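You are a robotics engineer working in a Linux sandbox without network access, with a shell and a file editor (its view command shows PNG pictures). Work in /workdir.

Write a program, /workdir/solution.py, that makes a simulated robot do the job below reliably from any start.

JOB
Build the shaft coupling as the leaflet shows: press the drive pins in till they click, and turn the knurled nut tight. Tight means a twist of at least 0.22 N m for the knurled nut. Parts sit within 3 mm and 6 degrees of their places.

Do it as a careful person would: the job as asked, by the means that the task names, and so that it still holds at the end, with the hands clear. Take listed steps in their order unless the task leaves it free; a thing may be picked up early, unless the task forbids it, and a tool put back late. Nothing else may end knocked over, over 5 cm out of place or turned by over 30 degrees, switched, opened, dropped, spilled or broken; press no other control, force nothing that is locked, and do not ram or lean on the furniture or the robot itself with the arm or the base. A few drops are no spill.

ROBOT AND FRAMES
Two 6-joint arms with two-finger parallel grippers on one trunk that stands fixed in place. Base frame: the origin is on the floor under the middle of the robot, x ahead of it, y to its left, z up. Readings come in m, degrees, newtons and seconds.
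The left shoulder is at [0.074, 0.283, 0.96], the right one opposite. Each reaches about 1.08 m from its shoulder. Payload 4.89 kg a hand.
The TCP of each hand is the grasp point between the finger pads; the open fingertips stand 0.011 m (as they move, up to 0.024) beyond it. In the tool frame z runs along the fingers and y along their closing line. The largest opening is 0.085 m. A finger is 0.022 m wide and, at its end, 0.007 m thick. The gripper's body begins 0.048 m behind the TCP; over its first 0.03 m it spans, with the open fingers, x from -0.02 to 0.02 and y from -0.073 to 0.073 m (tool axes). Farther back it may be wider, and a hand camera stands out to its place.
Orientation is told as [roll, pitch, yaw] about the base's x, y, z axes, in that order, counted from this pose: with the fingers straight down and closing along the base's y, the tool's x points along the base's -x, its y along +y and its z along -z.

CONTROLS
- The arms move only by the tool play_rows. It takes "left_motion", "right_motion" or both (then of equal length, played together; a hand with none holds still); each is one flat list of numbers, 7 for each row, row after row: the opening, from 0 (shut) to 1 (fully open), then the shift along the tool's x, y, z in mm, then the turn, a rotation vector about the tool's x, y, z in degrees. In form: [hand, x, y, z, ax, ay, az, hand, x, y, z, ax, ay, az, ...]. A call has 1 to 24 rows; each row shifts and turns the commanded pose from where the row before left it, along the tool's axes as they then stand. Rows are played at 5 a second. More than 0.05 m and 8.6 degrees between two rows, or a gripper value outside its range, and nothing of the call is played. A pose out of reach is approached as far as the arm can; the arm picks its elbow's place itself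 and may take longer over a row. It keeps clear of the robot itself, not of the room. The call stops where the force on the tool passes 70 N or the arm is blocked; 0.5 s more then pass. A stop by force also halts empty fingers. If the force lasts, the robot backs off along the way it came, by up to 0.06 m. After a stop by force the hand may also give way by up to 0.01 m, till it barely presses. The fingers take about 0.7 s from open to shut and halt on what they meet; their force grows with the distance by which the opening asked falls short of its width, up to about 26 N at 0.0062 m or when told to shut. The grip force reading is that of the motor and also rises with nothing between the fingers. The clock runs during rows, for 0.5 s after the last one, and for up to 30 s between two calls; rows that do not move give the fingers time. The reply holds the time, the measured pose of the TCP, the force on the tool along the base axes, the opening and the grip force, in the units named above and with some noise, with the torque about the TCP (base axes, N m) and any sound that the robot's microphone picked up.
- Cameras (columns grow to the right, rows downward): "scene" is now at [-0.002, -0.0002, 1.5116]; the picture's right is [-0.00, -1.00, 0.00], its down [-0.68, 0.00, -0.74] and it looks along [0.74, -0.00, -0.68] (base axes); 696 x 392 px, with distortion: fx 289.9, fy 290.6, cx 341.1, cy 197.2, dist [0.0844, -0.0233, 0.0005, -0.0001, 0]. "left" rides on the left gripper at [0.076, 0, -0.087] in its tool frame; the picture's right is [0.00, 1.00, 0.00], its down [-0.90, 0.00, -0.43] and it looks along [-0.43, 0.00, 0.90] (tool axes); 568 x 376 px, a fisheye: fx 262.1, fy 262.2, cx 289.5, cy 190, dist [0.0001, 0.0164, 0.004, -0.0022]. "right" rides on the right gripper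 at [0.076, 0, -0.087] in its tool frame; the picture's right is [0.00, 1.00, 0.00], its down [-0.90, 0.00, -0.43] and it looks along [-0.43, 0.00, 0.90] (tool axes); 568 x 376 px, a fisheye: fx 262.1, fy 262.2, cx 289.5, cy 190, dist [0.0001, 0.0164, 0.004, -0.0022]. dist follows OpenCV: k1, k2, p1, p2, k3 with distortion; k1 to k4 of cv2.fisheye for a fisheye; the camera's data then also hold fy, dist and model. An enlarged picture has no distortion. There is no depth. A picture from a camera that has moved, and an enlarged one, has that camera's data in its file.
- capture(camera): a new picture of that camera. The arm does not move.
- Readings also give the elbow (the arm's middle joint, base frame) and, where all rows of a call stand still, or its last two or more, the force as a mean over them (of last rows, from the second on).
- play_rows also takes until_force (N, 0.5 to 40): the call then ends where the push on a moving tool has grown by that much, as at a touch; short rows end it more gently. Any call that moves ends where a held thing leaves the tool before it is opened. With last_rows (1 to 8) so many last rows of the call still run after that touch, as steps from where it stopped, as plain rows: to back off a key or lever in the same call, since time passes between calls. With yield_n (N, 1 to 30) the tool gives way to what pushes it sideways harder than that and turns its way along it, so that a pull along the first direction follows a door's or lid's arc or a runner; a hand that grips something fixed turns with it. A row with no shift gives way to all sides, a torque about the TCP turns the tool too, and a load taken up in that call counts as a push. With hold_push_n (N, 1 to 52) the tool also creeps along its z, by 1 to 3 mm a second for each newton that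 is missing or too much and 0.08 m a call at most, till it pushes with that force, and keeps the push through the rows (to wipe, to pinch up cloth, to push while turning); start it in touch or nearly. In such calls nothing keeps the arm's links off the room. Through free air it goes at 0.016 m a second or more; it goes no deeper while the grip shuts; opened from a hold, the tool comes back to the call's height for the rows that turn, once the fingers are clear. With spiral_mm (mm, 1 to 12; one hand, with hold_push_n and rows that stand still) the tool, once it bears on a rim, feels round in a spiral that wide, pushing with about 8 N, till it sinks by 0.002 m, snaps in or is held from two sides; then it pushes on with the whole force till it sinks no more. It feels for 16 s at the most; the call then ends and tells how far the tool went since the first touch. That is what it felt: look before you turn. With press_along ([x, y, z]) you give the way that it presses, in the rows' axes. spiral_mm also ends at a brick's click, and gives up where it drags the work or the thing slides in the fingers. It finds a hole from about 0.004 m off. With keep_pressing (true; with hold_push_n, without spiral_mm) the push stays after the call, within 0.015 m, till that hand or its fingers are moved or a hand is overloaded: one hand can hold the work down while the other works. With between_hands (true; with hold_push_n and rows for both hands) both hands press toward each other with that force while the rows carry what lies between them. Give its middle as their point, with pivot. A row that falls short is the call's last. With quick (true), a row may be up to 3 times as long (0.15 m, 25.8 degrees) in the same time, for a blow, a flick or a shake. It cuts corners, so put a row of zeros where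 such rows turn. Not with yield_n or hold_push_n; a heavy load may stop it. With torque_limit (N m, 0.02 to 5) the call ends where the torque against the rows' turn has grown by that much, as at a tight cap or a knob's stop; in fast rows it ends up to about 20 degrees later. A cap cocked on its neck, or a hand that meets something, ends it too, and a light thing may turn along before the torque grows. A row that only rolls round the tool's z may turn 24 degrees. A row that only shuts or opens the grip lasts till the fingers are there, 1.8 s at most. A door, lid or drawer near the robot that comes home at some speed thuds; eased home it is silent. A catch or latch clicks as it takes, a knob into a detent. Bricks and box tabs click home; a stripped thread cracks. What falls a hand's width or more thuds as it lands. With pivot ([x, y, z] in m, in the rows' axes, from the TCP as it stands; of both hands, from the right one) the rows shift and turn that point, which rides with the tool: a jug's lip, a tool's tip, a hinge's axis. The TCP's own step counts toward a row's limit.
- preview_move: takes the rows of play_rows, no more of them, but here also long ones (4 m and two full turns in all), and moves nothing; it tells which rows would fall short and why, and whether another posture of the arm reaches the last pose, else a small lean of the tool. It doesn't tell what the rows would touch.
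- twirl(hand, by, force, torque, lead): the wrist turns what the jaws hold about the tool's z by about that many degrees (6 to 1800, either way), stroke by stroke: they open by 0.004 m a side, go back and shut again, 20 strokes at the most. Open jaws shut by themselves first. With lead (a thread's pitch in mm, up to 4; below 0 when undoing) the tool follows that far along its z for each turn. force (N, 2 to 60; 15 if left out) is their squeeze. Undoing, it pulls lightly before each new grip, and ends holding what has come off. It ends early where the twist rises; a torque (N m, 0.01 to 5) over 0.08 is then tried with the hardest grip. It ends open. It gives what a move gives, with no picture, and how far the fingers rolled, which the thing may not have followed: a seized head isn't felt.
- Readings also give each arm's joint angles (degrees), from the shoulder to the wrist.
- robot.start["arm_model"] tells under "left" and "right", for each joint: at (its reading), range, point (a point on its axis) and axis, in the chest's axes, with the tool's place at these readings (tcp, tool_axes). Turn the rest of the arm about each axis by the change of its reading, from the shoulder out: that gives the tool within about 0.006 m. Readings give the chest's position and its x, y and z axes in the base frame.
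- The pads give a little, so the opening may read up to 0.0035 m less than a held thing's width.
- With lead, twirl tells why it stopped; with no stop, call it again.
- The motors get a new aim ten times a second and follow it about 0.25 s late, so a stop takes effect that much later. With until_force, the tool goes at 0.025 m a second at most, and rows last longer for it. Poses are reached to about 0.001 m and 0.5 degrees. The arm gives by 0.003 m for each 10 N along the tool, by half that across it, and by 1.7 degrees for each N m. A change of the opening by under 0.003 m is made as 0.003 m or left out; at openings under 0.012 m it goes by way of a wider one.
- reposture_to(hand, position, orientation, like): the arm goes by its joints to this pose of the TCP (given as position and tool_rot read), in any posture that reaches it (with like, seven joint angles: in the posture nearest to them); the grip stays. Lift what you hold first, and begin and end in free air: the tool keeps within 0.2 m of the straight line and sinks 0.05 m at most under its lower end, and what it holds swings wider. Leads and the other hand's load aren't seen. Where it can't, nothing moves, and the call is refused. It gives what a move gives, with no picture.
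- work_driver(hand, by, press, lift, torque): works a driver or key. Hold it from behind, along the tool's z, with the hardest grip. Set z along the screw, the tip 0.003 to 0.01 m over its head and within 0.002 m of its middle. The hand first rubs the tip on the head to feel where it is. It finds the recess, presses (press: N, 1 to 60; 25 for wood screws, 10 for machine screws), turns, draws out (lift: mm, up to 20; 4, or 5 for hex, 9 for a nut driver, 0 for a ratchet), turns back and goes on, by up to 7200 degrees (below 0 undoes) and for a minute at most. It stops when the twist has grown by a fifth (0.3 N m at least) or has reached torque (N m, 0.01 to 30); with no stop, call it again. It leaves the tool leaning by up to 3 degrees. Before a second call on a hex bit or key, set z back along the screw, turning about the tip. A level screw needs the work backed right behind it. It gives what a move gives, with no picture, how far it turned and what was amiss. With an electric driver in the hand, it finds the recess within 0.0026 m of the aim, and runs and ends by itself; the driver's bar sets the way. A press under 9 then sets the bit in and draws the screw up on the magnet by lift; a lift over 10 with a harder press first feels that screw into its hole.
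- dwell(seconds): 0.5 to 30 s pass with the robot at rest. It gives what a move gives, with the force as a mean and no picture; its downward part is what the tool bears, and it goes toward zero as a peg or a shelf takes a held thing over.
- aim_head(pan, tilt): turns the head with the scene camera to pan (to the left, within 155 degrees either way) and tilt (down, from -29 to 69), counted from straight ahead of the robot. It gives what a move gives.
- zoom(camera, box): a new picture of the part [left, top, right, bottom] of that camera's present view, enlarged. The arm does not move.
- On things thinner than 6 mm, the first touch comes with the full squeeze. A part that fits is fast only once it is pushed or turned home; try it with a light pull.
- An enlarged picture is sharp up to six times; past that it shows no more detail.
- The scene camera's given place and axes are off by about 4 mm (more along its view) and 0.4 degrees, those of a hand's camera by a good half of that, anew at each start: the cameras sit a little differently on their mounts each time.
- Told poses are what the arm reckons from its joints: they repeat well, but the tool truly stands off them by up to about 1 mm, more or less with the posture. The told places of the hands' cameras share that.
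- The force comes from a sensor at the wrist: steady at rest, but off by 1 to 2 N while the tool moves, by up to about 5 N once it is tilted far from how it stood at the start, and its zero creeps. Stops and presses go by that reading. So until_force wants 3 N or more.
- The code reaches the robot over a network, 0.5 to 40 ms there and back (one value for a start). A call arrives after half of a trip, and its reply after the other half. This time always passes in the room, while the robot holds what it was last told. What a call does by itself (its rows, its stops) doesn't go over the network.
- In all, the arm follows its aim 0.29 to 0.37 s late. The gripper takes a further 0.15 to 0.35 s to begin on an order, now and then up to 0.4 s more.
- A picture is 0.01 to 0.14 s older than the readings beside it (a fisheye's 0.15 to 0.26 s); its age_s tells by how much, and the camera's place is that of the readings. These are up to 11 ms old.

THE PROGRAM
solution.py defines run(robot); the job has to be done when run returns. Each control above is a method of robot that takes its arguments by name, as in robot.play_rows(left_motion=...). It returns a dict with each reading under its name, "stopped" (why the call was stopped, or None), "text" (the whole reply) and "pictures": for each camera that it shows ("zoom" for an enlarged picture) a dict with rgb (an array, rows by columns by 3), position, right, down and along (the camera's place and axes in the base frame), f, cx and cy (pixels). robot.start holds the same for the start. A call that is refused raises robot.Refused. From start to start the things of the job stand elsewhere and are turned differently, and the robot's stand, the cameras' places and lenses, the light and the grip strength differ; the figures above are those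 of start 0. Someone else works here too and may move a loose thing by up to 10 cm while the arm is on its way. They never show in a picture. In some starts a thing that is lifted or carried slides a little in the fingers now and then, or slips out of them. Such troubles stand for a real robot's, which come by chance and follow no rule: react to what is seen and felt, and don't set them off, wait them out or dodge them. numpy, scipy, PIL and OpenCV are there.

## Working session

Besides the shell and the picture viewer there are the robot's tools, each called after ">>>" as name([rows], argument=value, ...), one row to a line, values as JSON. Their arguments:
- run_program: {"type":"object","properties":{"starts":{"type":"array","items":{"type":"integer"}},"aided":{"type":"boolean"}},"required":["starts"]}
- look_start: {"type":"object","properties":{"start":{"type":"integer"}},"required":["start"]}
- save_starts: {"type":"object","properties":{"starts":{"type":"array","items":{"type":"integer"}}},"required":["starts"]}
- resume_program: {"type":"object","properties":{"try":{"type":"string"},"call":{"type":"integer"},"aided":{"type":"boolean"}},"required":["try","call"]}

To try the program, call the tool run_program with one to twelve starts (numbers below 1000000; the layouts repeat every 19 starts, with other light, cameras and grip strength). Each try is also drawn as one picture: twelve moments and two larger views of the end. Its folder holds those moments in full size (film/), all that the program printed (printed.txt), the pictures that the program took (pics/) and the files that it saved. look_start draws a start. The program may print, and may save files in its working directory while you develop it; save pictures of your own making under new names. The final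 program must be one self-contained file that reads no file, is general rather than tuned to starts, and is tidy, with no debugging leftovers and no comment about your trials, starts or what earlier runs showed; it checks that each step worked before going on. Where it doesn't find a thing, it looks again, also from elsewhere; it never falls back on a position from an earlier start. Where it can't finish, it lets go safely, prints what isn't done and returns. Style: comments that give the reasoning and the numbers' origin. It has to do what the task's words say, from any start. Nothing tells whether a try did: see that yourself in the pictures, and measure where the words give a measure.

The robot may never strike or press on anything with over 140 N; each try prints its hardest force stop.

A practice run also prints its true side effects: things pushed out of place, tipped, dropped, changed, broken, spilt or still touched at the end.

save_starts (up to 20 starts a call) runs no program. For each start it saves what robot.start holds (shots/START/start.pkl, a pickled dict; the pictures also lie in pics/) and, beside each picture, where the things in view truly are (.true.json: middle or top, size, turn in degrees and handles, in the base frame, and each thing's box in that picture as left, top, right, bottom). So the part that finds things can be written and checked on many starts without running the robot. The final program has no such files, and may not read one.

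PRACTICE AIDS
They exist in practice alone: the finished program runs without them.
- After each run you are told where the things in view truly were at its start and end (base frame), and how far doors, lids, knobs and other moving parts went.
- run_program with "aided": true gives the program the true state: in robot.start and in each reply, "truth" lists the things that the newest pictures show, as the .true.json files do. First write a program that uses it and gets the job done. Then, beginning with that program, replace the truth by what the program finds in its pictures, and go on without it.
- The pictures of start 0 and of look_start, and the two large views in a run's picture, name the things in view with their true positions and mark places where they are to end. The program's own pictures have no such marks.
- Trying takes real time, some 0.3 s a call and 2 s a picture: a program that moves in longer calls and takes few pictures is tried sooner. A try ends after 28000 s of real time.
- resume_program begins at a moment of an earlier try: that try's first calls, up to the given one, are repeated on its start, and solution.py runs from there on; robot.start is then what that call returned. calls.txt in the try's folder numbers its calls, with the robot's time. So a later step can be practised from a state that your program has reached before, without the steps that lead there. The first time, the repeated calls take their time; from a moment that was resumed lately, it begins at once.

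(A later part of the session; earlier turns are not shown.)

```bash
cd /workdir && cat src/d_robot.py src/e_planner.py
```

```text
# ---------------------------------------------------------------- the robot

# A hand's camera in its tool frame, from the manual: columns are right, down and along.
HAND_CAMERA = pose([0.076, 0, -0.087], np.array([[0, -0.9026, -0.4305], [1, 0, 0], [0, -0.4305, 0.9026]]))


def picture_box(camera, T, points):
    """The box round the points in a camera's own, distorted picture; T is the camera's pose."""
    local = (points - T[:3, 3]) @ T[:3, :3]
    off = np.arctan2(np.hypot(local[:, 0], local[:, 1]), local[:, 2])
    k = camera["dist"]
    if camera["model"] == "fisheye":
        r = off * (1 + sum(k[i] * off ** (2 * i + 2) for i in range(4)))
    else:
        r = np.tan(np.minimum(off, 1.0))
        r = r * (1 + k[0] * r ** 2 + k[1] * r ** 4)
    pixels = unit(local[:, :2]) * r[:, None] * camera["f"] + [camera["cx"], camera["cy"]]
    size = np.array(camera["rgb"].shape[1::-1])
    low = np.clip(pixels.min(0) - 1, 0, size - 24)
    high = np.clip(pixels.max(0) + 1, low + 24, size)
    return [int(v) for v in (*low, *high)]


def tilt_and_spin(R):
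    """A tool orientation as (rotation vector that tilts it off the plumb, yaw before that)."""
    tilt = swing(-Z, R[:, 2])
    return rotvec(tilt), azimuth(-(tilt.T @ R)[:, 0])


def tool_axes(tilt, spin):
    return rot(tilt) @ rot(Z * spin) @ FINGERS_DOWN


class Arm:
    """One arm: its readings, its rows and its camera."""

    def __init__(self, cell, hand):
        self.cell, self.hand = cell, hand
        self.kinematics = Kinematics(cell.robot.start, hand)
        self.lens = cell.robot.start["pictures"][hand]
        self.mount = np.eye(4)
        self.asked = self.opening  # the opening last ordered
        self.held, self.width = None, 0.0  # the part in the fingers, in the tool frame, and its width there
        self.parked = False

    @property
    def T(self):
        turn = Rotation.from_euler("xyz", self.cell.reading[self.hand + "_tool_rot"], degrees=True)
        return pose(self.cell.reading[self.hand + "_position"], turn.as_matrix() @ FINGERS_DOWN)

    @property
    def opening(self):
        return self.cell.reading[self.hand + "_gripper_width"]

    @property
    def joints(self):
        return self.cell.reading[self.hand + "_joint angles"]

    @property
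    def force(self):
        return np.array(self.cell.reading[self.hand + "_force"])

    def play(self, rows, **options):
        """Plays rows of (shift, turn), 24 to a call; returns why it stopped, if it did."""
        grip = float(np.clip(self.asked / FULL_OPENING, 0, 1))
        for k in range(0, len(rows), 24):
            flat = [float(v) for row in rows[k:k + 24] for v in (grip, *row)]
            stopped = self.cell.call("play_rows", **{self.hand + "_motion": flat}, **options)["stopped"]
            if stopped:
                return stopped
        return None

    def move(self, *goals, step=0.04, rest=2, **options):
        """Goes straight from pose to pose, then rests so that readings and pictures are settled."""
        T, rows = self.T, []
        for goal in goals:
            turn, shift, R = rotvec(T[:3, :3].T @ goal[:3, :3]), goal[:3, 3] - T[:3, 3], T[:3, :3]
            n = int(np.ceil(max(np.linalg.norm(shift) / step, np.linalg.norm(turn) / 8.0) - 1e-6))
            for _ in range(n):
                rows.append((*(shift @ R / n / MM), *(turn / n)))
                R = R @ rot(turn / n)
            T = goal
        return self.play(rows + [np.zeros(6)] * rest, **options)

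    def settle(self, goal, within):
        """The joints stick a little, so a pose is corrected once or twice by what it reads."""
        for _ in range(2):
            miss = inverse(self.T) @ goal
            if np.linalg.norm(miss[:3, 3]) < within and np.linalg.norm(rotvec(miss[:3, :3])) < 0.6:
                break
            self.move(goal, step=0.01, rest=1)

    def grip(self, opening):
        """Orders the opening and waits until the fingers stand still."""
        self.asked = opening
        for _ in range(3):
            before = self.opening
            if abs(before - opening) < 0.6 * MM:
                break
            self.play([np.zeros(6)])
            if abs(self.opening - before) < 0.7 * MM:
                break

    def look(self, points):
        """An enlarged picture from the hand's camera that takes in the points."""
        T = self.T
        box = picture_box(self.lens, T @ HAND_CAMERA, points)
        picture = self.cell.call("zoom", camera=self.hand, box=box)["pictures"]["zoom"]
        boxes = [Box(T @ box.T, box.half + 0.6 * MM) for box in hand_boxes(self.opening)]
        # The parts' profiles are good to about 0.2 mm; finer pixels would only make the fits brittle.
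        f = np.linalg.norm(points.mean(0) - picture["position"]) / (0.2 * MM)
        view = View(shrunk(picture, f), self.mount, boxes[:12])
        view.picture = picture  # DEV
        view.tool = T  # DEV
        return view

    def way(self, start, goal):
        """Poses from start to goal. The tool spins the way round that its last joint allows."""
        ends = []
        for T in (start, goal):
            tilt, spin = tilt_and_spin(T[:3, :3])
            solved = self.kinematics.solve(T, margin=0)
            q = solved[0] if solved else self.joints
            roughly = self.kinematics.side * (q[-1] - q[0])
            ends.append(np.r_[T[:3, 3], tilt, roughly + wrap(spin - roughly)])
        change = ends[1] - ends[0]
        n = int(max(np.linalg.norm(change[:3]) / 0.025, np.linalg.norm(change[3:]) / 7.0)) + 1
        return [pose(v[:3], tool_axes(v[3:6], v[6])) for v in np.linspace(*ends, n + 1)[1:]]


# ---------------------------------------------------------------- planning

Step = namedtuple("Step", "width floor squeeze seat entry short")
# For each part, in mm. width: where it is gripped. floor: the height on it that the fingertips stay
# above (clear of the bench, of a pin's collar, of the pins that come up through the hub).
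# squeeze: the opening asked; all but the soft bush, which must stay round, get the full grip.
# seat: where its foot ends, over the base's face. entry: how far above that it first meets a close
# fit. short: how far above its seat it may be let go, to slide the rest.
STEPS = {kind: Step(*np.array(numbers) * MM) for kind, numbers in {
    "drive pin": (12, 18, 0, -12, 12, 0),
    "rubber bush": (22, 4, 19.8, 4, 24, 12),
    "spacer ring": (38, 2, 0, 0, 52, 32),
    "hub flange": (48, 20, 0, 10, 16, 4),
    "collared bush": (40, 27, 0, 16, 36, 12),
    "thick washer": (36, 2, 0, 54, 21, 8),
    "knurled nut": (33.4, 4, 0, 63.5, 12, 0)}.items()}
PICK_PLAY, RELEASE_PLAY = 12 * MM, 5 * MM  # by how much the fingers stand wider than the part
# Tilts of the tool against the part's axis, about the closing line; below 0 the camera is on top.
# Far parts need them for reach, lying parts to be stood up.
TILTS = (0, -10, 10, -20, 20, -30, 30, -40, -50, -60, -70, -80, 60, 70, 80, -95, 95, -110, 110, -125, 125)
Plan = namedtuple("Plan", "cost arm part tilt T width places")


def hold(kind, tilt, lying):
    """The tool's pose in the frame of a part that it grips, and the width there. A tilted pad
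    (22 mm wide) meets the part near its lower corner; on a lying part that must stay off the bench."""
    step, sin, cos = STEPS[kind], abs(np.sin(np.radians(tilt))), abs(np.cos(np.radians(tilt)))
    width, height = step.width, step.floor + 11 * MM * sin
    if abs(tilt) > 90 and kind == "collared bush":  # from its foot's side it is taken by the body
        width, height = 28 * MM, (28 - 11 * sin) * MM
    elif abs(tilt) > 90:  # from the foot's side the pad passes over a pin's collar
        height += 13 * MM * cos / sin
    past_axis = max(5, (11 + min(6, 0.4 * abs(tilt))) * cos) * MM
    if lying:
        past_axis = min(past_axis, width / 2 - 1.5 * MM)
    tips = np.array([np.sign(tilt) * (past_axis - 11 * MM * cos), 0, height])
    R = rot(Y * -tilt) @ FINGERS_DOWN
    return pose(tips - R[:, 2] * tip_reach(width), R), width


def is_lying(part):
    return abs(part.axis[2]) < 0.7


class Planner:
    """Chooses grips, places and ways that the arms reach and that keep clear of everything."""

    def __init__(self, bench, arms):
        self.bench, self.arms = bench, arms

    def crowding(self, arm, T, opening, things, least=1.2 * MM, load=None, margin=1.0):
        """The cost of a tool pose: 0 with room to spare, infinite where it is out of reach or too
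        close. The wrist's housings are balls of 60 mm radius."""
        solved = arm.kinematics.solve(T, margin)
        if not solved:
            return np.inf
        fine, coarse = HandModel.points(opening)
        fine = fine if load is None else np.vstack([fine, load.skin()])
        cost = 0.0
        for points, need in ((solved[1], 0.08), (apply(T, fine), least), (apply(T, coarse), max(least, 7 * MM))):
            ample = need + 10 * MM
            gaps = np.r_[points[:, 2].min() - self.bench.height, distances(points, things, ample)]
            if gaps.min() < need:
                return np.inf
            cost += ((np.maximum(ample - gaps, 0) / (ample - need)) ** 2).sum()
        return cost

    def hover(self, arm, T, things):
        """The lowest pose over T, from 5 cm up, at which the hand may open wide and look; or None."""
        for rise in (0.05, 0.075, 0.1):
            if self.crowding(arm, shifted(T, rise * Z), FULL_OPENING, things, 8 * MM) < np.inf:
                return shifted(T, rise * Z)
        return None

    @staticmethod
    def detour(arm, T):
        """A small cost for turning the wrist far from where it is or near to its stop, and for
        stretching the elbow."""
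        _, _, elbow, _, _, last = arm.kinematics.solve(T)[0]
        return abs(last - arm.joints[-1]) / 400 + max(abs(last) - 130, 0) / 100 + max(40 - elbow, 0) / 15

    def best_pick(self, arm, part, tilt):
        """(cost, tool pose, width) for gripping a loose part at that tilt."""
        things, lying = self.bench.things(but=[part]), is_lying(part)
        grip, width = hold(part.kind, tilt, lying)
        opening = width + PICK_PLAY
        spins = [180 * (tilt < 0)] if lying else range(0, 360, 15)
        poses = [part.T @ pose(R=rot(Z * spin)) @ grip for spin in spins]
        costs = [self.crowding(arm, T, opening, things) for T in poses]
        options = [(cost + self.detour(arm, T), T) for cost, T in zip(costs, poses) if cost < np.inf]
        for cost, T in sorted(options, key=lambda option: option[0]):
            if self.hover(arm, T, things) is not None and self.crowding(arm, shifted(T, 0.02 * Z), opening, things) < np.inf:
                return cost, T, width
        return np.inf, None, width

    def approach(self, place):
        """How far over its place a part is brought in: 15 mm over the top of what it goes on to."""
        if place not in self.bench.seats(place.kind):
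            return 0.03
        on_shaft = gap(place.foot, self.bench.base.foot) < HOLE_CIRCLE / 2
        step = STEPS[place.kind]
        return 15 * MM + (SHAPES["base"].top - step.seat if on_shaft else step.entry)

    def best_place(self, arm, held, width, places, but=()):
        """(cost, place, tool pose there, how far short of it to let go) for a part in the tool frame."""
        step, things = STEPS[held.kind], self.bench.things(but)
        options = []
        for place in places:
            seat = place in self.bench.seats(held.kind)
            # The wrist turns the nut about the tool's own axis, so it has to be held on that.
            if seat and held.kind == "knurled nut" and (gap(held.foot, Z) > 1.8 * MM or held.axis[2] > -0.998):
                continue
            if is_lying(place):  # the closing line is to be level
                spins = [side - azimuth(held.T[1, :3]) for side in (-90, 90)]
            else:
                spins = range(0, 360, 60 if seat and len(held.shape.holes) else 15)
            for spin in spins:
                T = place.T @ pose(R=rot(Z * spin)) @ inverse(held.T)
                if arm.kinematics.solve(shifted(T, self.approach(place) * Z)) and arm.kinematics.solve(T):
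                    shorts = np.arange(0, step.short * seat + MM, 4 * MM)
                    cost, short = min((self.crowding(arm, shifted(T, short * Z), width + RELEASE_PLAY, things)
                                       + short / 0.004, short) for short in shorts)
                    options += [(cost + self.detour(arm, T), place, T, short)] * int(cost < np.inf)
        for cost, place, T, short in sorted(options, key=lambda option: option[0]):
            over = shifted(T, self.approach(place) * Z)
            if self.crowding(arm, over, width, things, 6 * MM, held) < np.inf:
                if self.hover(arm, T, things + [place]) is not None:
                    return cost, place, T, short
        return np.inf, None, None, 0

    def plan(self, part, places, arms=None, tilts=TILTS):
        """The cheapest way to take the part to one of the places in one grip, or None."""
        best = None
        for tilt, arm in itertools.product(tilts, arms or self.arms):
            price = abs(tilt) / 12 + 0.6 * arm.parked
            if best and price >= best.cost:
                continue
            cost, T, width = self.best_pick(arm, part, tilt)
            if T is not None:
                cost += price + self.best_place(arm, part.moved(inverse(T)), width, places, [part])[0]
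                if cost < (best.cost if best else np.inf):
                    best = Plan(cost, arm, part, tilt, T, width, places)
        return best

    def choose(self, kind):
        """The next move for a part of that kind. One that lies on the work goes first, then the one
        that needs the most tilt, while it has the choice of seats; one that no grip gets to a seat is
        first set down nearer."""
        parts, seats = [part for part in self.bench.loose if part.kind == kind], self.bench.seats(kind)

        @functools.cache
        def tilt_needed(part):
            return next((abs(tilt) for tilt in TILTS for arm in self.arms
                         if self.best_pick(arm, part, tilt)[1] is not None), -1)

        parts.sort(key=lambda part: (not part.perched, -tilt_needed(part), -part.middle[1]))
        for part in parts:
            if tilt_needed(part) >= 0:
                for places in itertools.chain([seats], self.spots(part)):
                    if plan := self.plan(part, places):
                        return plan
        return None

    def spots(self, part):
        """Free places on the bench from which the part can go on, upright ones first: close to the
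        arm that is nearer to the base, and, if it is laid down, with its top toward that arm."""
        bench = self.bench
        root = min((arm.kinematics.root for arm in self.arms), key=lambda root: gap(root, bench.base.foot))
        grid = np.array([(x, y, bench.height) for x in np.arange(0.55, 0.9, 0.015) for y in np.arange(-0.5, 0.5, 0.015)])
        room = np.min([thing.distance(grid + 3 * MM * Z) for thing in bench.things(but=[part])], 0) - part.shape.radius
        face = bench.face()
        inside = (np.abs((grid - face.middle) @ face.T[:3, :2]) < face.half[:2] - 0.025 - part.shape.radius).all(1)
        reach = np.linalg.norm((grid - root)[:, :2], axis=1)
        worth = np.minimum(room, 0.06) - 0.05 * np.linalg.norm(grid - part.middle, axis=1) - 0.1 * np.maximum(reach - 0.75, 0)
        worth[~inside | (room < 0.025) | (reach > 0.86) | (np.linalg.norm(grid - part.middle, axis=1) < 0.03)] = -np.inf
        points = []
        while len(points) < 4 and worth.max() > -np.inf:
            points.append(grid[worth.argmax()])
            worth[np.linalg.norm(grid - points[-1], axis=1) < 0.1] = -np.inf
        return [[bench.resting(part.kind, lean, azimuth(root - point) + yaw, point) for yaw in yaws]
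                for lean, yaws in zip(LEANS[part.kind], ([0], [0, -60, 60])) for point in points]

    def viewpoint(self, arm, point, distance, spin):
        """A tool pose from which the hand's camera sees the point, or None. At spin 0 the camera is
        on the robot's side of the hand."""
        toward = azimuth(arm.kinematics.root - point)
        for tilt in range(0, 60, 10):
            R = tool_axes(tilt * heading(toward + 90), spin + toward - 180)
            T = pose(point - distance * R[:, 2], R)
            if self.crowding(arm, T, FULL_OPENING, self.bench.things(), 0.02) < np.inf:
                return T
        return None

    def route(self, arm, goal):
        """Poses from where the tool is to the goal, by way of a corner at either end: as low as is
        clear, so that a part that slips does not fall far, and drawn back toward the shoulder or
        aside where reach or the leaflet call for it. None if there is no such way."""
        ends, things = (arm.T, goal), self.bench.things()
        low = min(end[2, 3] for end in ends)

        def corner(k, rise, aside):
            outward = rot(Z * azimuth(ends[k][:3, 3] - arm.kinematics.root))
            return shifted(ends[k], Z * max(low + rise - ends[k][2, 3], 0) + outward @ [*aside, 0])

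        def is_clear(T):
            # Ways keep 2 cm from everything, and less next to their ends, which were checked before.
            away = min(np.linalg.norm(T[:3, 3] - end[:3, 3]) for end in ends)
            least = min(0.02, 3 * MM + 0.25 * away)
            return away < 3 * MM or self.crowding(arm, T, arm.opening, things, least, arm.held, margin=0.5) < np.inf

        @functools.cache
        def leg(a, b):
            poses = arm.way(corner(*a), corner(*b))
            return poses if all(map(is_clear, poses)) else []

        asides = (0, 0), (-0.04, 0), (-0.08, 0), (-0.04, 0.06), (-0.04, -0.06), (-0.2, 0)
        choices = itertools.product((0, 0.03, 0.06, 0.1, 0.16), asides, asides)
        for rise, first, last in sorted(choices, key=lambda c: c[0] + 2 * (np.hypot(*c[1]) + np.hypot(*c[2]))):
            stops = (0, 0, (0, 0)), (0, rise, first), (1, rise, last), (1, 0, (0, 0))
            if leg(*stops[:2]) and leg(*stops[2:]) and leg(*stops[1:3]):
                return [T for pair in zip(stops, stops[1:]) for T in leg(*pair)]
        return None
```

```bash
cd /workdir && cat src/f_job.py
```

```text
# ---------------------------------------------------------------- the job


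TIGHT = 0.33  # N m: half as much again as the job's 0.22, for the wrist sensor's creep
PITCH = 1.75  # mm: the coarse thread of the 12 mm shaft


class Lost(Exception):
    """The part has left the fingers."""


def around(point, half, below=0.0, above=0.0):
    """The corners of a level square about a point, at two heights."""
    return point + np.array(list(itertools.product((-half, half), (-half, half), (-below, above))))


class Job:
    def __init__(self, robot):
        self.robot, self.reading, self.heard = robot, dict(robot.start), ""
        self.arms = [Arm(self, hand) for hand in HANDS]
        self.bench = self.planner = None
        self.scene_shift, self.tight = np.zeros(3), False

    def call(self, control, **arguments):
        reply = getattr(self.robot, control)(**arguments)
        self.reading.update(reply)
        self.heard += "".join(line for line in reply["text"].splitlines() if line.startswith("heard"))
        dev_call(self, control, arguments, reply)  # DEV
        return reply

    def run(self):
        self.set_up()
        for kind, count in NEEDED.items():
            # Beyond one move for each part, there are some for regrips and for parts that slip.
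            for _ in range(count + 12):
                if self.bench.seats(kind):
                    self.advance(kind)
            if self.bench.seats(kind):
                raise Unfinished(f"a {kind} would not go in")

    def withdraw(self):
        """Sets down what is still held, and takes the hands clear."""
        for arm in self.arms:
            if arm.held:
                try:
                    self.put_aside(arm)
                except (Unfinished, Lost):
                    self.let_go_here(arm)
        self.park()

    def undone(self):
        if not (self.bench and self.bench.fitted):
            return dict(NEEDED)
        return {kind: len(self.bench.seats(kind)) for kind in NEEDED if self.bench.seats(kind)}

    # ------------------------------------------------------------ getting about

    def park(self, but=None):
        """Takes the arms beside the trunk, off the bench and out of the head camera's view."""
        for arm in self.arms:
            if arm is not but and not arm.parked:
                goal = pose([0.42, 0.56 * arm.kinematics.side, 1.0], FINGERS_DOWN)
                if self.planner:
                    self.travel(arm, goal)
                else:
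                    arm.move(*arm.way(arm.T, goal))
                arm.parked = True

    def travel(self, arm, goal):
        if arm.parked:
            self.park(but=arm)
            arm.parked = False
        poses = self.planner.route(arm, goal)
        if poses is None:
            raise Unfinished("there is no clear way for the arm")
        if stopped := self.check_hold(arm, arm.move(*poses)):
            raise Unfinished(f"the arm was stopped on its way: {stopped}")

    @staticmethod
    def check_hold(arm, stopped=None):
        """Raises Lost if the part is gone; else hands on why a move was stopped. The pads give, so
        the opening reads up to 3.5 mm under a held part's width."""
        if arm.held and (arm.opening < arm.width - 4.5 * MM or "left the tool" in (stopped or "")):
            raise Lost
        return stopped

    # ------------------------------------------------------------ looking

    def scene(self):
        """The bench from the head: an overview and six enlarged tiles, at about 1 mm a pixel."""
        self.park()
        camera = self.call("capture", camera="scene")["pictures"]["scene"]
        T = pose(camera["position"], np.array([camera["right"], camera["down"], camera["along"]]).T)

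        def tile(xs, ys, height):
            corners = np.array(list(itertools.product(xs, ys, (USUAL_BENCH, USUAL_BENCH + height))))
            return self.call("zoom", camera="scene", box=picture_box(camera, T, corners))["pictures"]["zoom"]

        overview = tile((0.5, 1.15), (-0.55, 0.55), 0.36)
        tiles = [tile(xs, (y - 0.22, y + 0.22), 0.05) for xs in ((0.8, 1.15), (0.55, 0.83)) for y in (-0.42, 0.42, 0)]
        view = View(stitch(overview, tiles, 1300))
        view.set_mount(pose(self.scene_shift @ view.told[:3, :3]))
        return view

    def set_up(self):
        self.call("aim_head", pan=0, tilt=43)
        view = self.scene()
        bench = self.bench = Bench(view)
        self.planner = Planner(bench, self.arms)
        seen_from_head = bench.base.foot.copy()
        for arm in self.arms:
            self.calibrate(arm)
        # The hands have measured the base and felt its height; that sets the head camera right.
        self.scene_shift = bench.base.foot - seen_from_head
        view.set_mount(pose(self.scene_shift @ view.told[:3, :3]))
        bench.height = bench.base.foot[2] + SHAPES["base"].foot - MAT
        bench.map_furniture(view)
        bench.survey(view)
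        dev_view(self, view, "scene")  # DEV
        for kind, count in NEEDED.items():
            spots = [HOLE_CIRCLE * heading(60 * k) for k in range(6)] if count == 6 else [np.zeros(3)]
            bench.free_seats += [Part(kind, bench.base.T @ pose(spot + STEPS[kind].seat * Z)) for spot in spots]

    def calibrate(self, arm):
        """Finds how the hand's camera really sits, from pictures of the base with the wrist turned
        three ways, and from feeling the height of the base's face."""
        bench, sightings = self.bench, []
        for spin in (-100, 0, 100):
            T = self.planner.viewpoint(arm, bench.base.foot + 0.02 * Z, 0.125, spin)
            if T is not None:
                self.travel(arm, T)
                view = arm.look(around(bench.base.foot, 0.085, 0.02, 0.03))
                if self.measure_coupling(view, 0.025, loosely=True):
                    points, normals, _ = view.outline([bench.base])
                    found, pixels = view.match(points, normals, 2)
                    sightings.append((view, apply(inverse(bench.base.T), points[found]), pixels[found], normals[found]))
        if len(sightings) < 2:
            raise Unfinished(f"the {arm.hand} hand's camera does not find the base flange")
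        start = pose([*bench.base.foot[:2], self.feel_face(arm)], bench.base.T[:3, :3])

        def unpack(x):
            return pose(x[:3] * MM, rot(x[3:6])), start @ pose(x[6:9] * MM, rot(x[9] * Z))

        def errors(x):
            mount, base = unpack(x)
            result = []
            for (view, points, pixels, normals), arm_error in zip(sightings, x[10:].reshape(-1, 3)):
                view.set_mount(mount)
                result.append(((view.project(apply(base, points) + arm_error * MM) - pixels) * normals).sum(1))
            return np.concatenate(result)

        # Slacks from the manual: the mount is off by 2.5 mm and 0.25 degrees, the arm by under 1 mm.
        slack = np.array([2.5] * 3 + [0.25] * 3 + [10, 10, 0.15, 2] + [0.3] * 3 * len(sightings))
        x = np.zeros(len(slack))
        for spread in (30, 1):
            x = robust_fit(errors, x, slack, spread)
        arm.mount, base = unpack(x)
        bench.move_coupling(base @ inverse(bench.base.T))
        dbg("calibrated", arm.hand, x.round(2), bench.base.foot.round(4), "rms", np.median(np.abs(errors(x))))  # DEV

    def feel_face(self, arm):
        """Touches the base's face between two holes with the shut fingers; returns its height."""
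        bench, options = self.bench, []
        for k, tilt, side in itertools.product(range(6), (0, 10, 20), (0, 180)):
            R = bench.base.T[:3, :3] @ rot(Z * (30 + 60 * k)) @ rot(Y * tilt) @ rot(Z * side) @ FINGERS_DOWN
            T = pose(apply(bench.base.T, 46 * MM * heading(30 + 60 * k)) + 0.012 * Z - tip_reach(0) * R[:, 2], R)
            cost = self.planner.crowding(arm, T, 0, bench.things(), 4 * MM)
            if cost < np.inf and arm.kinematics.solve(shifted(T, 0.08 * Z)):
                options.append((cost + tilt + self.planner.detour(arm, T), T))
        if not options:
            return bench.base.foot[2]
        T = min(options, key=lambda option: option[0])[1]
        arm.grip(0.0)
        self.travel(arm, shifted(T, 0.08 * Z))
        arm.move(T, step=0.02, rest=0)
        touched = arm.move(shifted(T, -0.02 * Z), step=1 * MM, until_force=3)
        height = apply(arm.T, HandModel.points(0)[0])[:, 2].min()
        dbg("touch", bool(touched), height, arm.force, arm.opening)  # DEV
        arm.move(shifted(T, 0.08 * Z), step=0.02, rest=0)
        arm.grip(FULL_OPENING)
        if not touched:
            raise Unfinished("the base flange is not where the cameras see it")
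        return height

    def measure_coupling(self, view, span=4 * MM, hiders=(), loosely=False):
        """Sets the coupling where this view shows it: the arm's own error changes with its posture."""
        parts = self.bench.coupling()
        shift = pose(view.search(parts, span, hiders)[1])
        for slack in [(5, 5, 5, 0, 0, 2)] * 2 * loosely + [(1.5, 1.5, 0.7, 0, 0, 0.3)]:
            shift = view.refine([part.moved(shift) for part in parts], slack, hiders) @ shift
        score = view.score([part.moved(shift) for part in parts], hiders)
        dbg("coupling", "%.2f" % score, ((apply(shift, parts[0].foot) - parts[0].foot) / MM).round(2), rotvec(shift[:3, :3]).round(2))  # DEV
        seen = score > 0.3 and len(view.outline(parts, hiders)[0]) > 120
        if seen:
            self.bench.move_coupling(shift)
        return seen

    def measure_held(self, arm):
        """Sets the held part where a close look shows it: it may have slid or swung between the pads.
        Returns by how much its ends have moved."""
        T = arm.T
        part, closing = arm.held.moved(T), T[:3, 1]
        view = arm.look(np.vstack(part.hulls(9 * MM)))
        best, found = 0, None
        for swung in (0, -8, 8, -16, 16, -28, 28):
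            guess = part.moved(turned(np.eye(4), rot(closing * swung), T[:3, 3] + 0.018 * T[:3, 2]))
            frame = np.array([np.cross(closing, guess.axis), closing, guess.axis]).T
            guess = guess.moved(pose(view.search([guess], 10 * MM, ways=(frame[:, 0], frame[:, 2]))[1]))
            for _ in range(2):
                guess = guess.moved(view.refine([guess], (2, 0.4, 2, 0.5, 3, 2 * len(part.shape.holes)), frame=frame))
            score = view.score([guess]) - 0.003 * abs(swung)
            if score > best:
                best, found = score, guess
            if best > 0.55:
                break
        if best < 0.25:
            dbg("held not seen", best)  # DEV
            dev_view(self, view, "held", arm)  # DEV
            raise Lost
        dbg("held", "%.2f" % best, ((found.middle - part.middle) @ T[:3, :3] / MM).round(1), (rotvec(found.T[:3, :3] @ part.T[:3, :3].T) @ T[:3, :3]).round(1))  # DEV
        arm.held = found.moved(inverse(T))
        dev_view(self, view, "held", arm)  # DEV
        return np.linalg.norm(found.middle - part.middle) + np.linalg.norm(found.axis - part.axis) * part.radius

    def sight(self, arm, part):
        """The part as a close look shows it, or None if it is not there any more."""
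        bench = self.bench
        view = arm.look(around(part.middle, 0.035 + part.shape.radius * 0.75, 0.01, 0.01))
        if part.perched:
            bench.loose.remove(part)
            bench.hunt(view, part.kind, part.middle, 8 * MM, [part])
        else:
            bench.survey(view)
        near = [other for other in bench.loose if other.kind == part.kind and gap(other.middle, part.middle) < 0.03]
        dev_view(self, view, "sight")  # DEV
        if not near:
            dbg("not there")  # DEV
            return None
        found = min(near, key=lambda other: gap(other.middle, part.middle))
        turn = 3 * (is_lying(found) or len(found.shape.holes) > 0)
        found.T = view.refine([found], (1, 1, 0.5, 0, 0, turn), bench.things(but=[found, bench.mat])) @ found.T
        dbg("sight", "%.2f" % view.score([found]), found.middle.round(3), ((found.middle - part.middle) / MM).round(1), found.axis.round(2), dev_truth(self, found))  # DEV
        return found

    def look_around(self, arm, point):
        """Surveys the bench round the point, as far as someone may have moved a part."""
        view = arm.look(around(point, 0.15))
        self.bench.survey(view)
        dev_view(self, view, "around")  # DEV

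    def missing(self, kind):
        return len(self.bench.seats(kind)) > sum(part.kind == kind for part in self.bench.loose)

    def find(self, kind):
        """Looks from one place after another until all parts of that kind are accounted for: from
        the head, closely at the coupling and at all that is unexplained, then all over the bench."""
        bench = self.bench
        view = self.scene()
        bench.survey(view)
        dev_view(self, view, "scene")  # DEV
        close = [(thing.middle, 0.125, spin) for spin in (0, 110, -110) for thing in [bench.base, *bench.strange]]
        wide = [(np.array([x, y, bench.height]), 0.2, 0) for y in np.linspace(-0.52, 0.52, 5) for x in (0.68, 0.95)]
        for point, distance, spin in close + wide:
            if not self.missing(kind):
                return
            arm = min(self.arms, key=lambda arm: gap(arm.kinematics.root, point) + 0.1 * arm.parked)
            T = self.planner.viewpoint(arm, point, distance, spin)
            if T is None or self.planner.route(arm, T) is None:
                continue
            self.travel(arm, T)
            view = arm.look(around(point, 0.75 * distance, 0.02, 0.02))
            bench.survey(view)
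            if self.missing(kind) and distance < 0.2:
                bench.hunt(view, kind, point, 0.075)
            dev_view(self, view, "find")  # DEV

    # ------------------------------------------------------------ one part

    def advance(self, kind):
        """Makes one move toward getting another part of that kind on to its seat."""
        if self.missing(kind):
            self.find(kind)
        plan = self.planner.choose(kind)
        if plan is None:
            # What is known of the bench may be stale: someone else works here too.
            self.bench.strange = []
            self.bench.loose = [part for part in self.bench.loose if part.kind != kind]
            self.find(kind)
            plan = self.planner.choose(kind)
        if plan is None:
            raise Unfinished(f"no {kind} is to be seen where a hand can take it")
        dbg("==", kind, plan.arm.hand, "tilt", plan.tilt, "cost %.1f" % plan.cost, plan.part.middle.round(3), "" if plan.places[0] in self.bench.free_seats else "SPOT %s" % plan.places[0].foot.round(3))  # DEV
        try:
            if self.pick(plan):
                self.put(plan.arm, plan.places)
        except Lost:
            dbg("LOST at", plan.arm.T[:3, 3].round(3))  # DEV
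            self.rise(plan.arm)
            self.call("dwell", seconds=3)  # a part that fell may still be rolling
            self.look_around(plan.arm, np.array([*plan.arm.T[:2, 3], self.bench.height]))

    def rise(self, arm):
        """Opens a little, and goes straight up to where the hand can open wide."""
        arm.held = None
        arm.grip(arm.width + RELEASE_PLAY)
        up = self.planner.hover(arm, arm.T, self.bench.things())
        arm.move(shifted(arm.T, 0.06 * Z) if up is None else up, step=0.012, rest=0)
        arm.grip(FULL_OPENING)

    def pick(self, plan):
        """Looks at the part from just above, grips it and lifts it; False if that came to nothing."""
        arm, kind, bench, planner = plan.arm, plan.part.kind, self.bench, self.planner
        self.travel(arm, planner.hover(arm, plan.T, bench.things(but=[plan.part])))
        arm.grip(FULL_OPENING)
        part = self.sight(arm, plan.part)
        if part is None:
            self.look_around(arm, plan.part.middle)
            return False
        plan = planner.plan(part, plan.places, [arm], [plan.tilt])
        if plan is None:
            dbg("no plan after sight")  # DEV
            return False
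        above = planner.hover(arm, plan.T, bench.things(but=[part]))
        arm.asked = plan.width + PICK_PLAY
        self.travel(arm, above)
        if arm.move(plan.T, step=5 * MM, rest=1, until_force=8) and arm.T[2, 3] > plan.T[2, 3] + 3 * MM:
            dbg("BUMP", ((arm.T[:3, 3] - plan.T[:3, 3]) / MM).round(1))  # DEV
            arm.move(above, step=0.012)
            return False
        arm.settle(plan.T, (0.5 if kind == "knurled nut" else 1.2) * MM)
        held, arm.width = part.moved(inverse(arm.T)), plan.width
        arm.grip(STEPS[kind].squeeze)
        dbg("gripped", arm.opening, self.reading[arm.hand + "_gripper_force"], ((arm.T[:3, 3] - plan.T[:3, 3]) / MM).round(1), arm.force)  # DEV
        if not -4.5 * MM < arm.opening - plan.width < 2 * MM:
            dbg("BAD GRIP")  # DEV
            arm.grip(max(arm.opening, plan.width) + RELEASE_PLAY)
            arm.move(above, step=0.012)
            return False
        bench.loose.remove(part)
        arm.held = held.moved(pose([0, -held.middle[1], 0]))  # the fingers centre it
        if gap(part.middle, bench.base.foot) < 0.01:  # it has to come off the shaft first
            if kind == "knurled nut":
                self.unscrew(arm)
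            above = shifted(plan.T, Z * (bench.base.foot[2] + bench.base.shape.top + 0.015 - part.lowest()))
        self.check_hold(arm, arm.move(above, step=0.01, rest=0))
        return True

    def put(self, arm, places):
        """Takes the held part to one of the places, or else sets it down where there is room."""
        bench, planner = self.bench, self.planner
        for _ in range(5):
            _, place, T, short = planner.best_place(arm, arm.held, arm.width, places)
            if place is None:
                break
            if place not in bench.free_seats:
                if self.set_down(arm, place, T):
                    return
                continue
            over = shifted(T, planner.approach(place) * Z)
            # The hub would hide the base from the camera, so it stops short to look.
            stops = [shifted(over, -d * heading(azimuth(over[:3, 0]))) for d in (0.06, 0.04) if len(place.shape.holes)]
            self.travel(arm, next((stop for stop in stops if planner.crowding(
                arm, stop, arm.width, bench.things(), 6 * MM, arm.held) < np.inf), over))
            if self.measure_held(arm) > 3 * MM:
                continue  # the grip has changed, so the plan is made anew
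            view = arm.look(np.vstack([around(bench.base.foot, 0.05, 0, 0.02), around(place.foot, 0.02)]))
            self.measure_coupling(view, hiders=[arm.held.moved(arm.T)])
            dev_view(self, view, "over", arm)  # DEV
            T = self.aligned(arm.held, T, place)
            if self.insert(arm, T, short):
                self.inspect(arm, place)
                return
            dbg("NOT IN")  # DEV
            self.check_hold(arm, arm.move(shifted(T, planner.approach(place) * Z), step=0.01))
        self.put_aside(arm)

    def put_aside(self, arm):
        dbg("PUT ASIDE")  # DEV
        for spots in self.planner.spots(arm.held.moved(arm.T)):
            for _ in range(2):
                _, place, T, _ = self.planner.best_place(arm, arm.held, arm.width, spots)
                if place and self.set_down(arm, place, T):
                    return
        raise Unfinished(f"there is no room to set the {arm.held.kind} down")

    def let_go_here(self, arm):
        """The last resort: lowers the held part until it rests on something."""
        arm.move(shifted(arm.T, Z * (self.bench.height - arm.T[2, 3])), step=3 * MM, until_force=4)
        self.rise(arm)

    def set_down(self, arm, place, T):
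        """Stands or lays the held part on the bench; False if the grip or the bench has changed."""
        bench = self.bench
        self.travel(arm, shifted(T, self.planner.approach(place) * Z))
        slid = self.measure_held(arm)
        view = arm.look(around(place.middle, 0.06))
        view.hiders.append(arm.held.moved(arm.T))
        bench.survey(view)
        if slid > 3 * MM or clearance(place.skin(), bench.loose) < 0.012:
            return False
        T = self.aligned(arm.held, T, place)
        self.check_hold(arm, arm.move(shifted(T, 3 * MM * Z), step=5 * MM, rest=0, until_force=8))
        arm.move(shifted(T, -2 * MM * Z), step=0.7 * MM, rest=0, until_force=3)
        bench.loose.append(place)
        self.rise(arm)
        return True

    @staticmethod
    def aligned(held, T, place):
        """The tool pose next to T that has the held part just at its place."""
        part = held.moved(T)
        R = swing(part.axis, place.axis)
        if len(part.shape.holes):
            R = rot(Z * wrap(azimuth(place.T[:3, 0]) - azimuth(R @ part.T[:3, 0]), 60)) @ R
        return shifted(turned(T, R, part.foot), place.foot - part.foot)

    def insert(self, arm, T, short):
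        """Lowers the held part on to its seat, where the tool is at T; False if it bears on a rim."""
        kind = arm.held.kind
        entry = STEPS[kind].entry

        def left():
            return arm.T[2, 3] - T[2, 3]

        if gap(arm.T[:3, 3], T[:3, 3]) > 2 * MM:
            self.check_hold(arm, arm.move(pose([*T[:2, 3], arm.T[2, 3]], T[:3, :3]), step=0.02, rest=0))
        mouth = shifted(T, (entry + 3 * MM) * Z)
        if self.check_hold(arm, arm.move(mouth, step=5 * MM, rest=1, until_force=8)) and left() > entry + 6 * MM:
            return False
        arm.settle(mouth, 0.6 * MM)
        self.heard = ""
        stopped = self.check_hold(arm, arm.move(shifted(T, (short or -1 * MM) * Z), step=2.5 * MM, rest=0, until_force=5))
        dbg("lowered", bool(stopped), "left %.1f" % (left() / MM), "short", short, "miss", ((arm.T[:2, 3] - T[:2, 3]) / MM).round(1), arm.force, self.heard)  # DEV
        if kind == "knurled nut":
            self.tighten(arm)
            return True
        if kind == "drive pin":
            # A pin snaps in at under 20 N. One that has stopped on the rim is first felt into its hole.
            for push, feel in ((22, left() > entry - 1 * MM), (30, True)):
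                if "snap" not in self.heard:
                    self.press(arm, push, feel)
            return "snap" in self.heard or left() < 1.5 * MM
        if stopped and left() > entry - 3 * MM:
            self.press(arm, 10, True)
        return left() < entry - 3 * MM

    def press(self, arm, push, feel):
        z0 = arm.T[2, 3]  # DEV
        options = dict(hold_push_n=push, press_along=[float(v) for v in -Z @ arm.T[:3, :3]])
        self.check_hold(arm, arm.play([np.zeros(6)] * 8, **options, **({"spiral_mm": 3} if feel else {})))
        dbg("pressed", push, feel, "%.1f" % ((arm.T[2, 3] - z0) / MM), arm.force, self.heard)  # DEV

    def tighten(self, arm):
        """Runs the nut down its 12 mm of thread, seven turns, until the twist has risen to TIGHT."""
        for turns in (5, 4):
            stopped = self.call("twirl", hand=arm.hand, by=360 * turns, force=20, torque=TIGHT, lead=PITCH)["stopped"]
            dbg("twirl", self.reading["fingers rolled"], stopped)  # DEV
            if stopped:
                break
        self.tight = "torque asked" in (stopped or "")
        arm.width = arm.opening - RELEASE_PLAY  # the call ends with the jaws open

    def unscrew(self, arm):
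        for _ in range(2):
            stopped = self.call("twirl", hand=arm.hand, by=-1800, force=26, lead=-PITCH)["stopped"]
            dbg("untwirl", self.reading["fingers rolled"], stopped)  # DEV
            if stopped:
                break

    def inspect(self, arm, seat):
        """Lets go and looks. A part that is home counts as fitted; one that hangs is taken off again."""
        bench, entry = self.bench, STEPS[seat.kind].entry
        self.rise(arm)
        view = arm.look(np.vstack([seat.skin(), around(bench.base.foot, 0.05, 0, 0.02), around(seat.foot, 0.02)]))
        self.measure_coupling(view, hiders=[seat])
        coupling = bench.coupling()
        part = seat.moved(pose(Z * entry / 2))
        part = part.moved(pose(view.search([part], entry / 2 + 2 * MM, coupling, ways=(Z, 0.02 * X))[1]))
        part = part.moved(view.refine([part], (0.3, 0.3, 2, 0, 0, len(part.shape.holes)), coupling))
        score, off = view.score([part], coupling), part.foot - seat.foot
        dbg("inspect", "%.2f" % score, (off / MM).round(1))  # DEV
        # The job allows 3 mm; the camera is good to about 1 mm.
        if score > 0.3 and abs(off[2]) < 2 * MM and (self.tight or seat.kind != "knurled nut"):
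            bench.fitted.append(part)
            bench.free_seats.remove(seat)
        elif score > 0.4:
            dbg("HANGS")  # DEV
            bench.loose.append(Part(part.kind, part.T, perched=True))
        dev_view(self, view, "inspect")  # DEV


def run(robot):
    job = Job(robot)
    for task in (job.run, job.withdraw):
        try:
            task()
        except (Unfinished, robot.Refused) as why:
            print("Stopped:", why)
    undone = job.undone()
    print("Not done: " + ", ".join(f"{count} x {kind}" for kind, count in undone.items()) if undone else
          f"The coupling is built, and its nut has been turned to {TIGHT} N m.")
```

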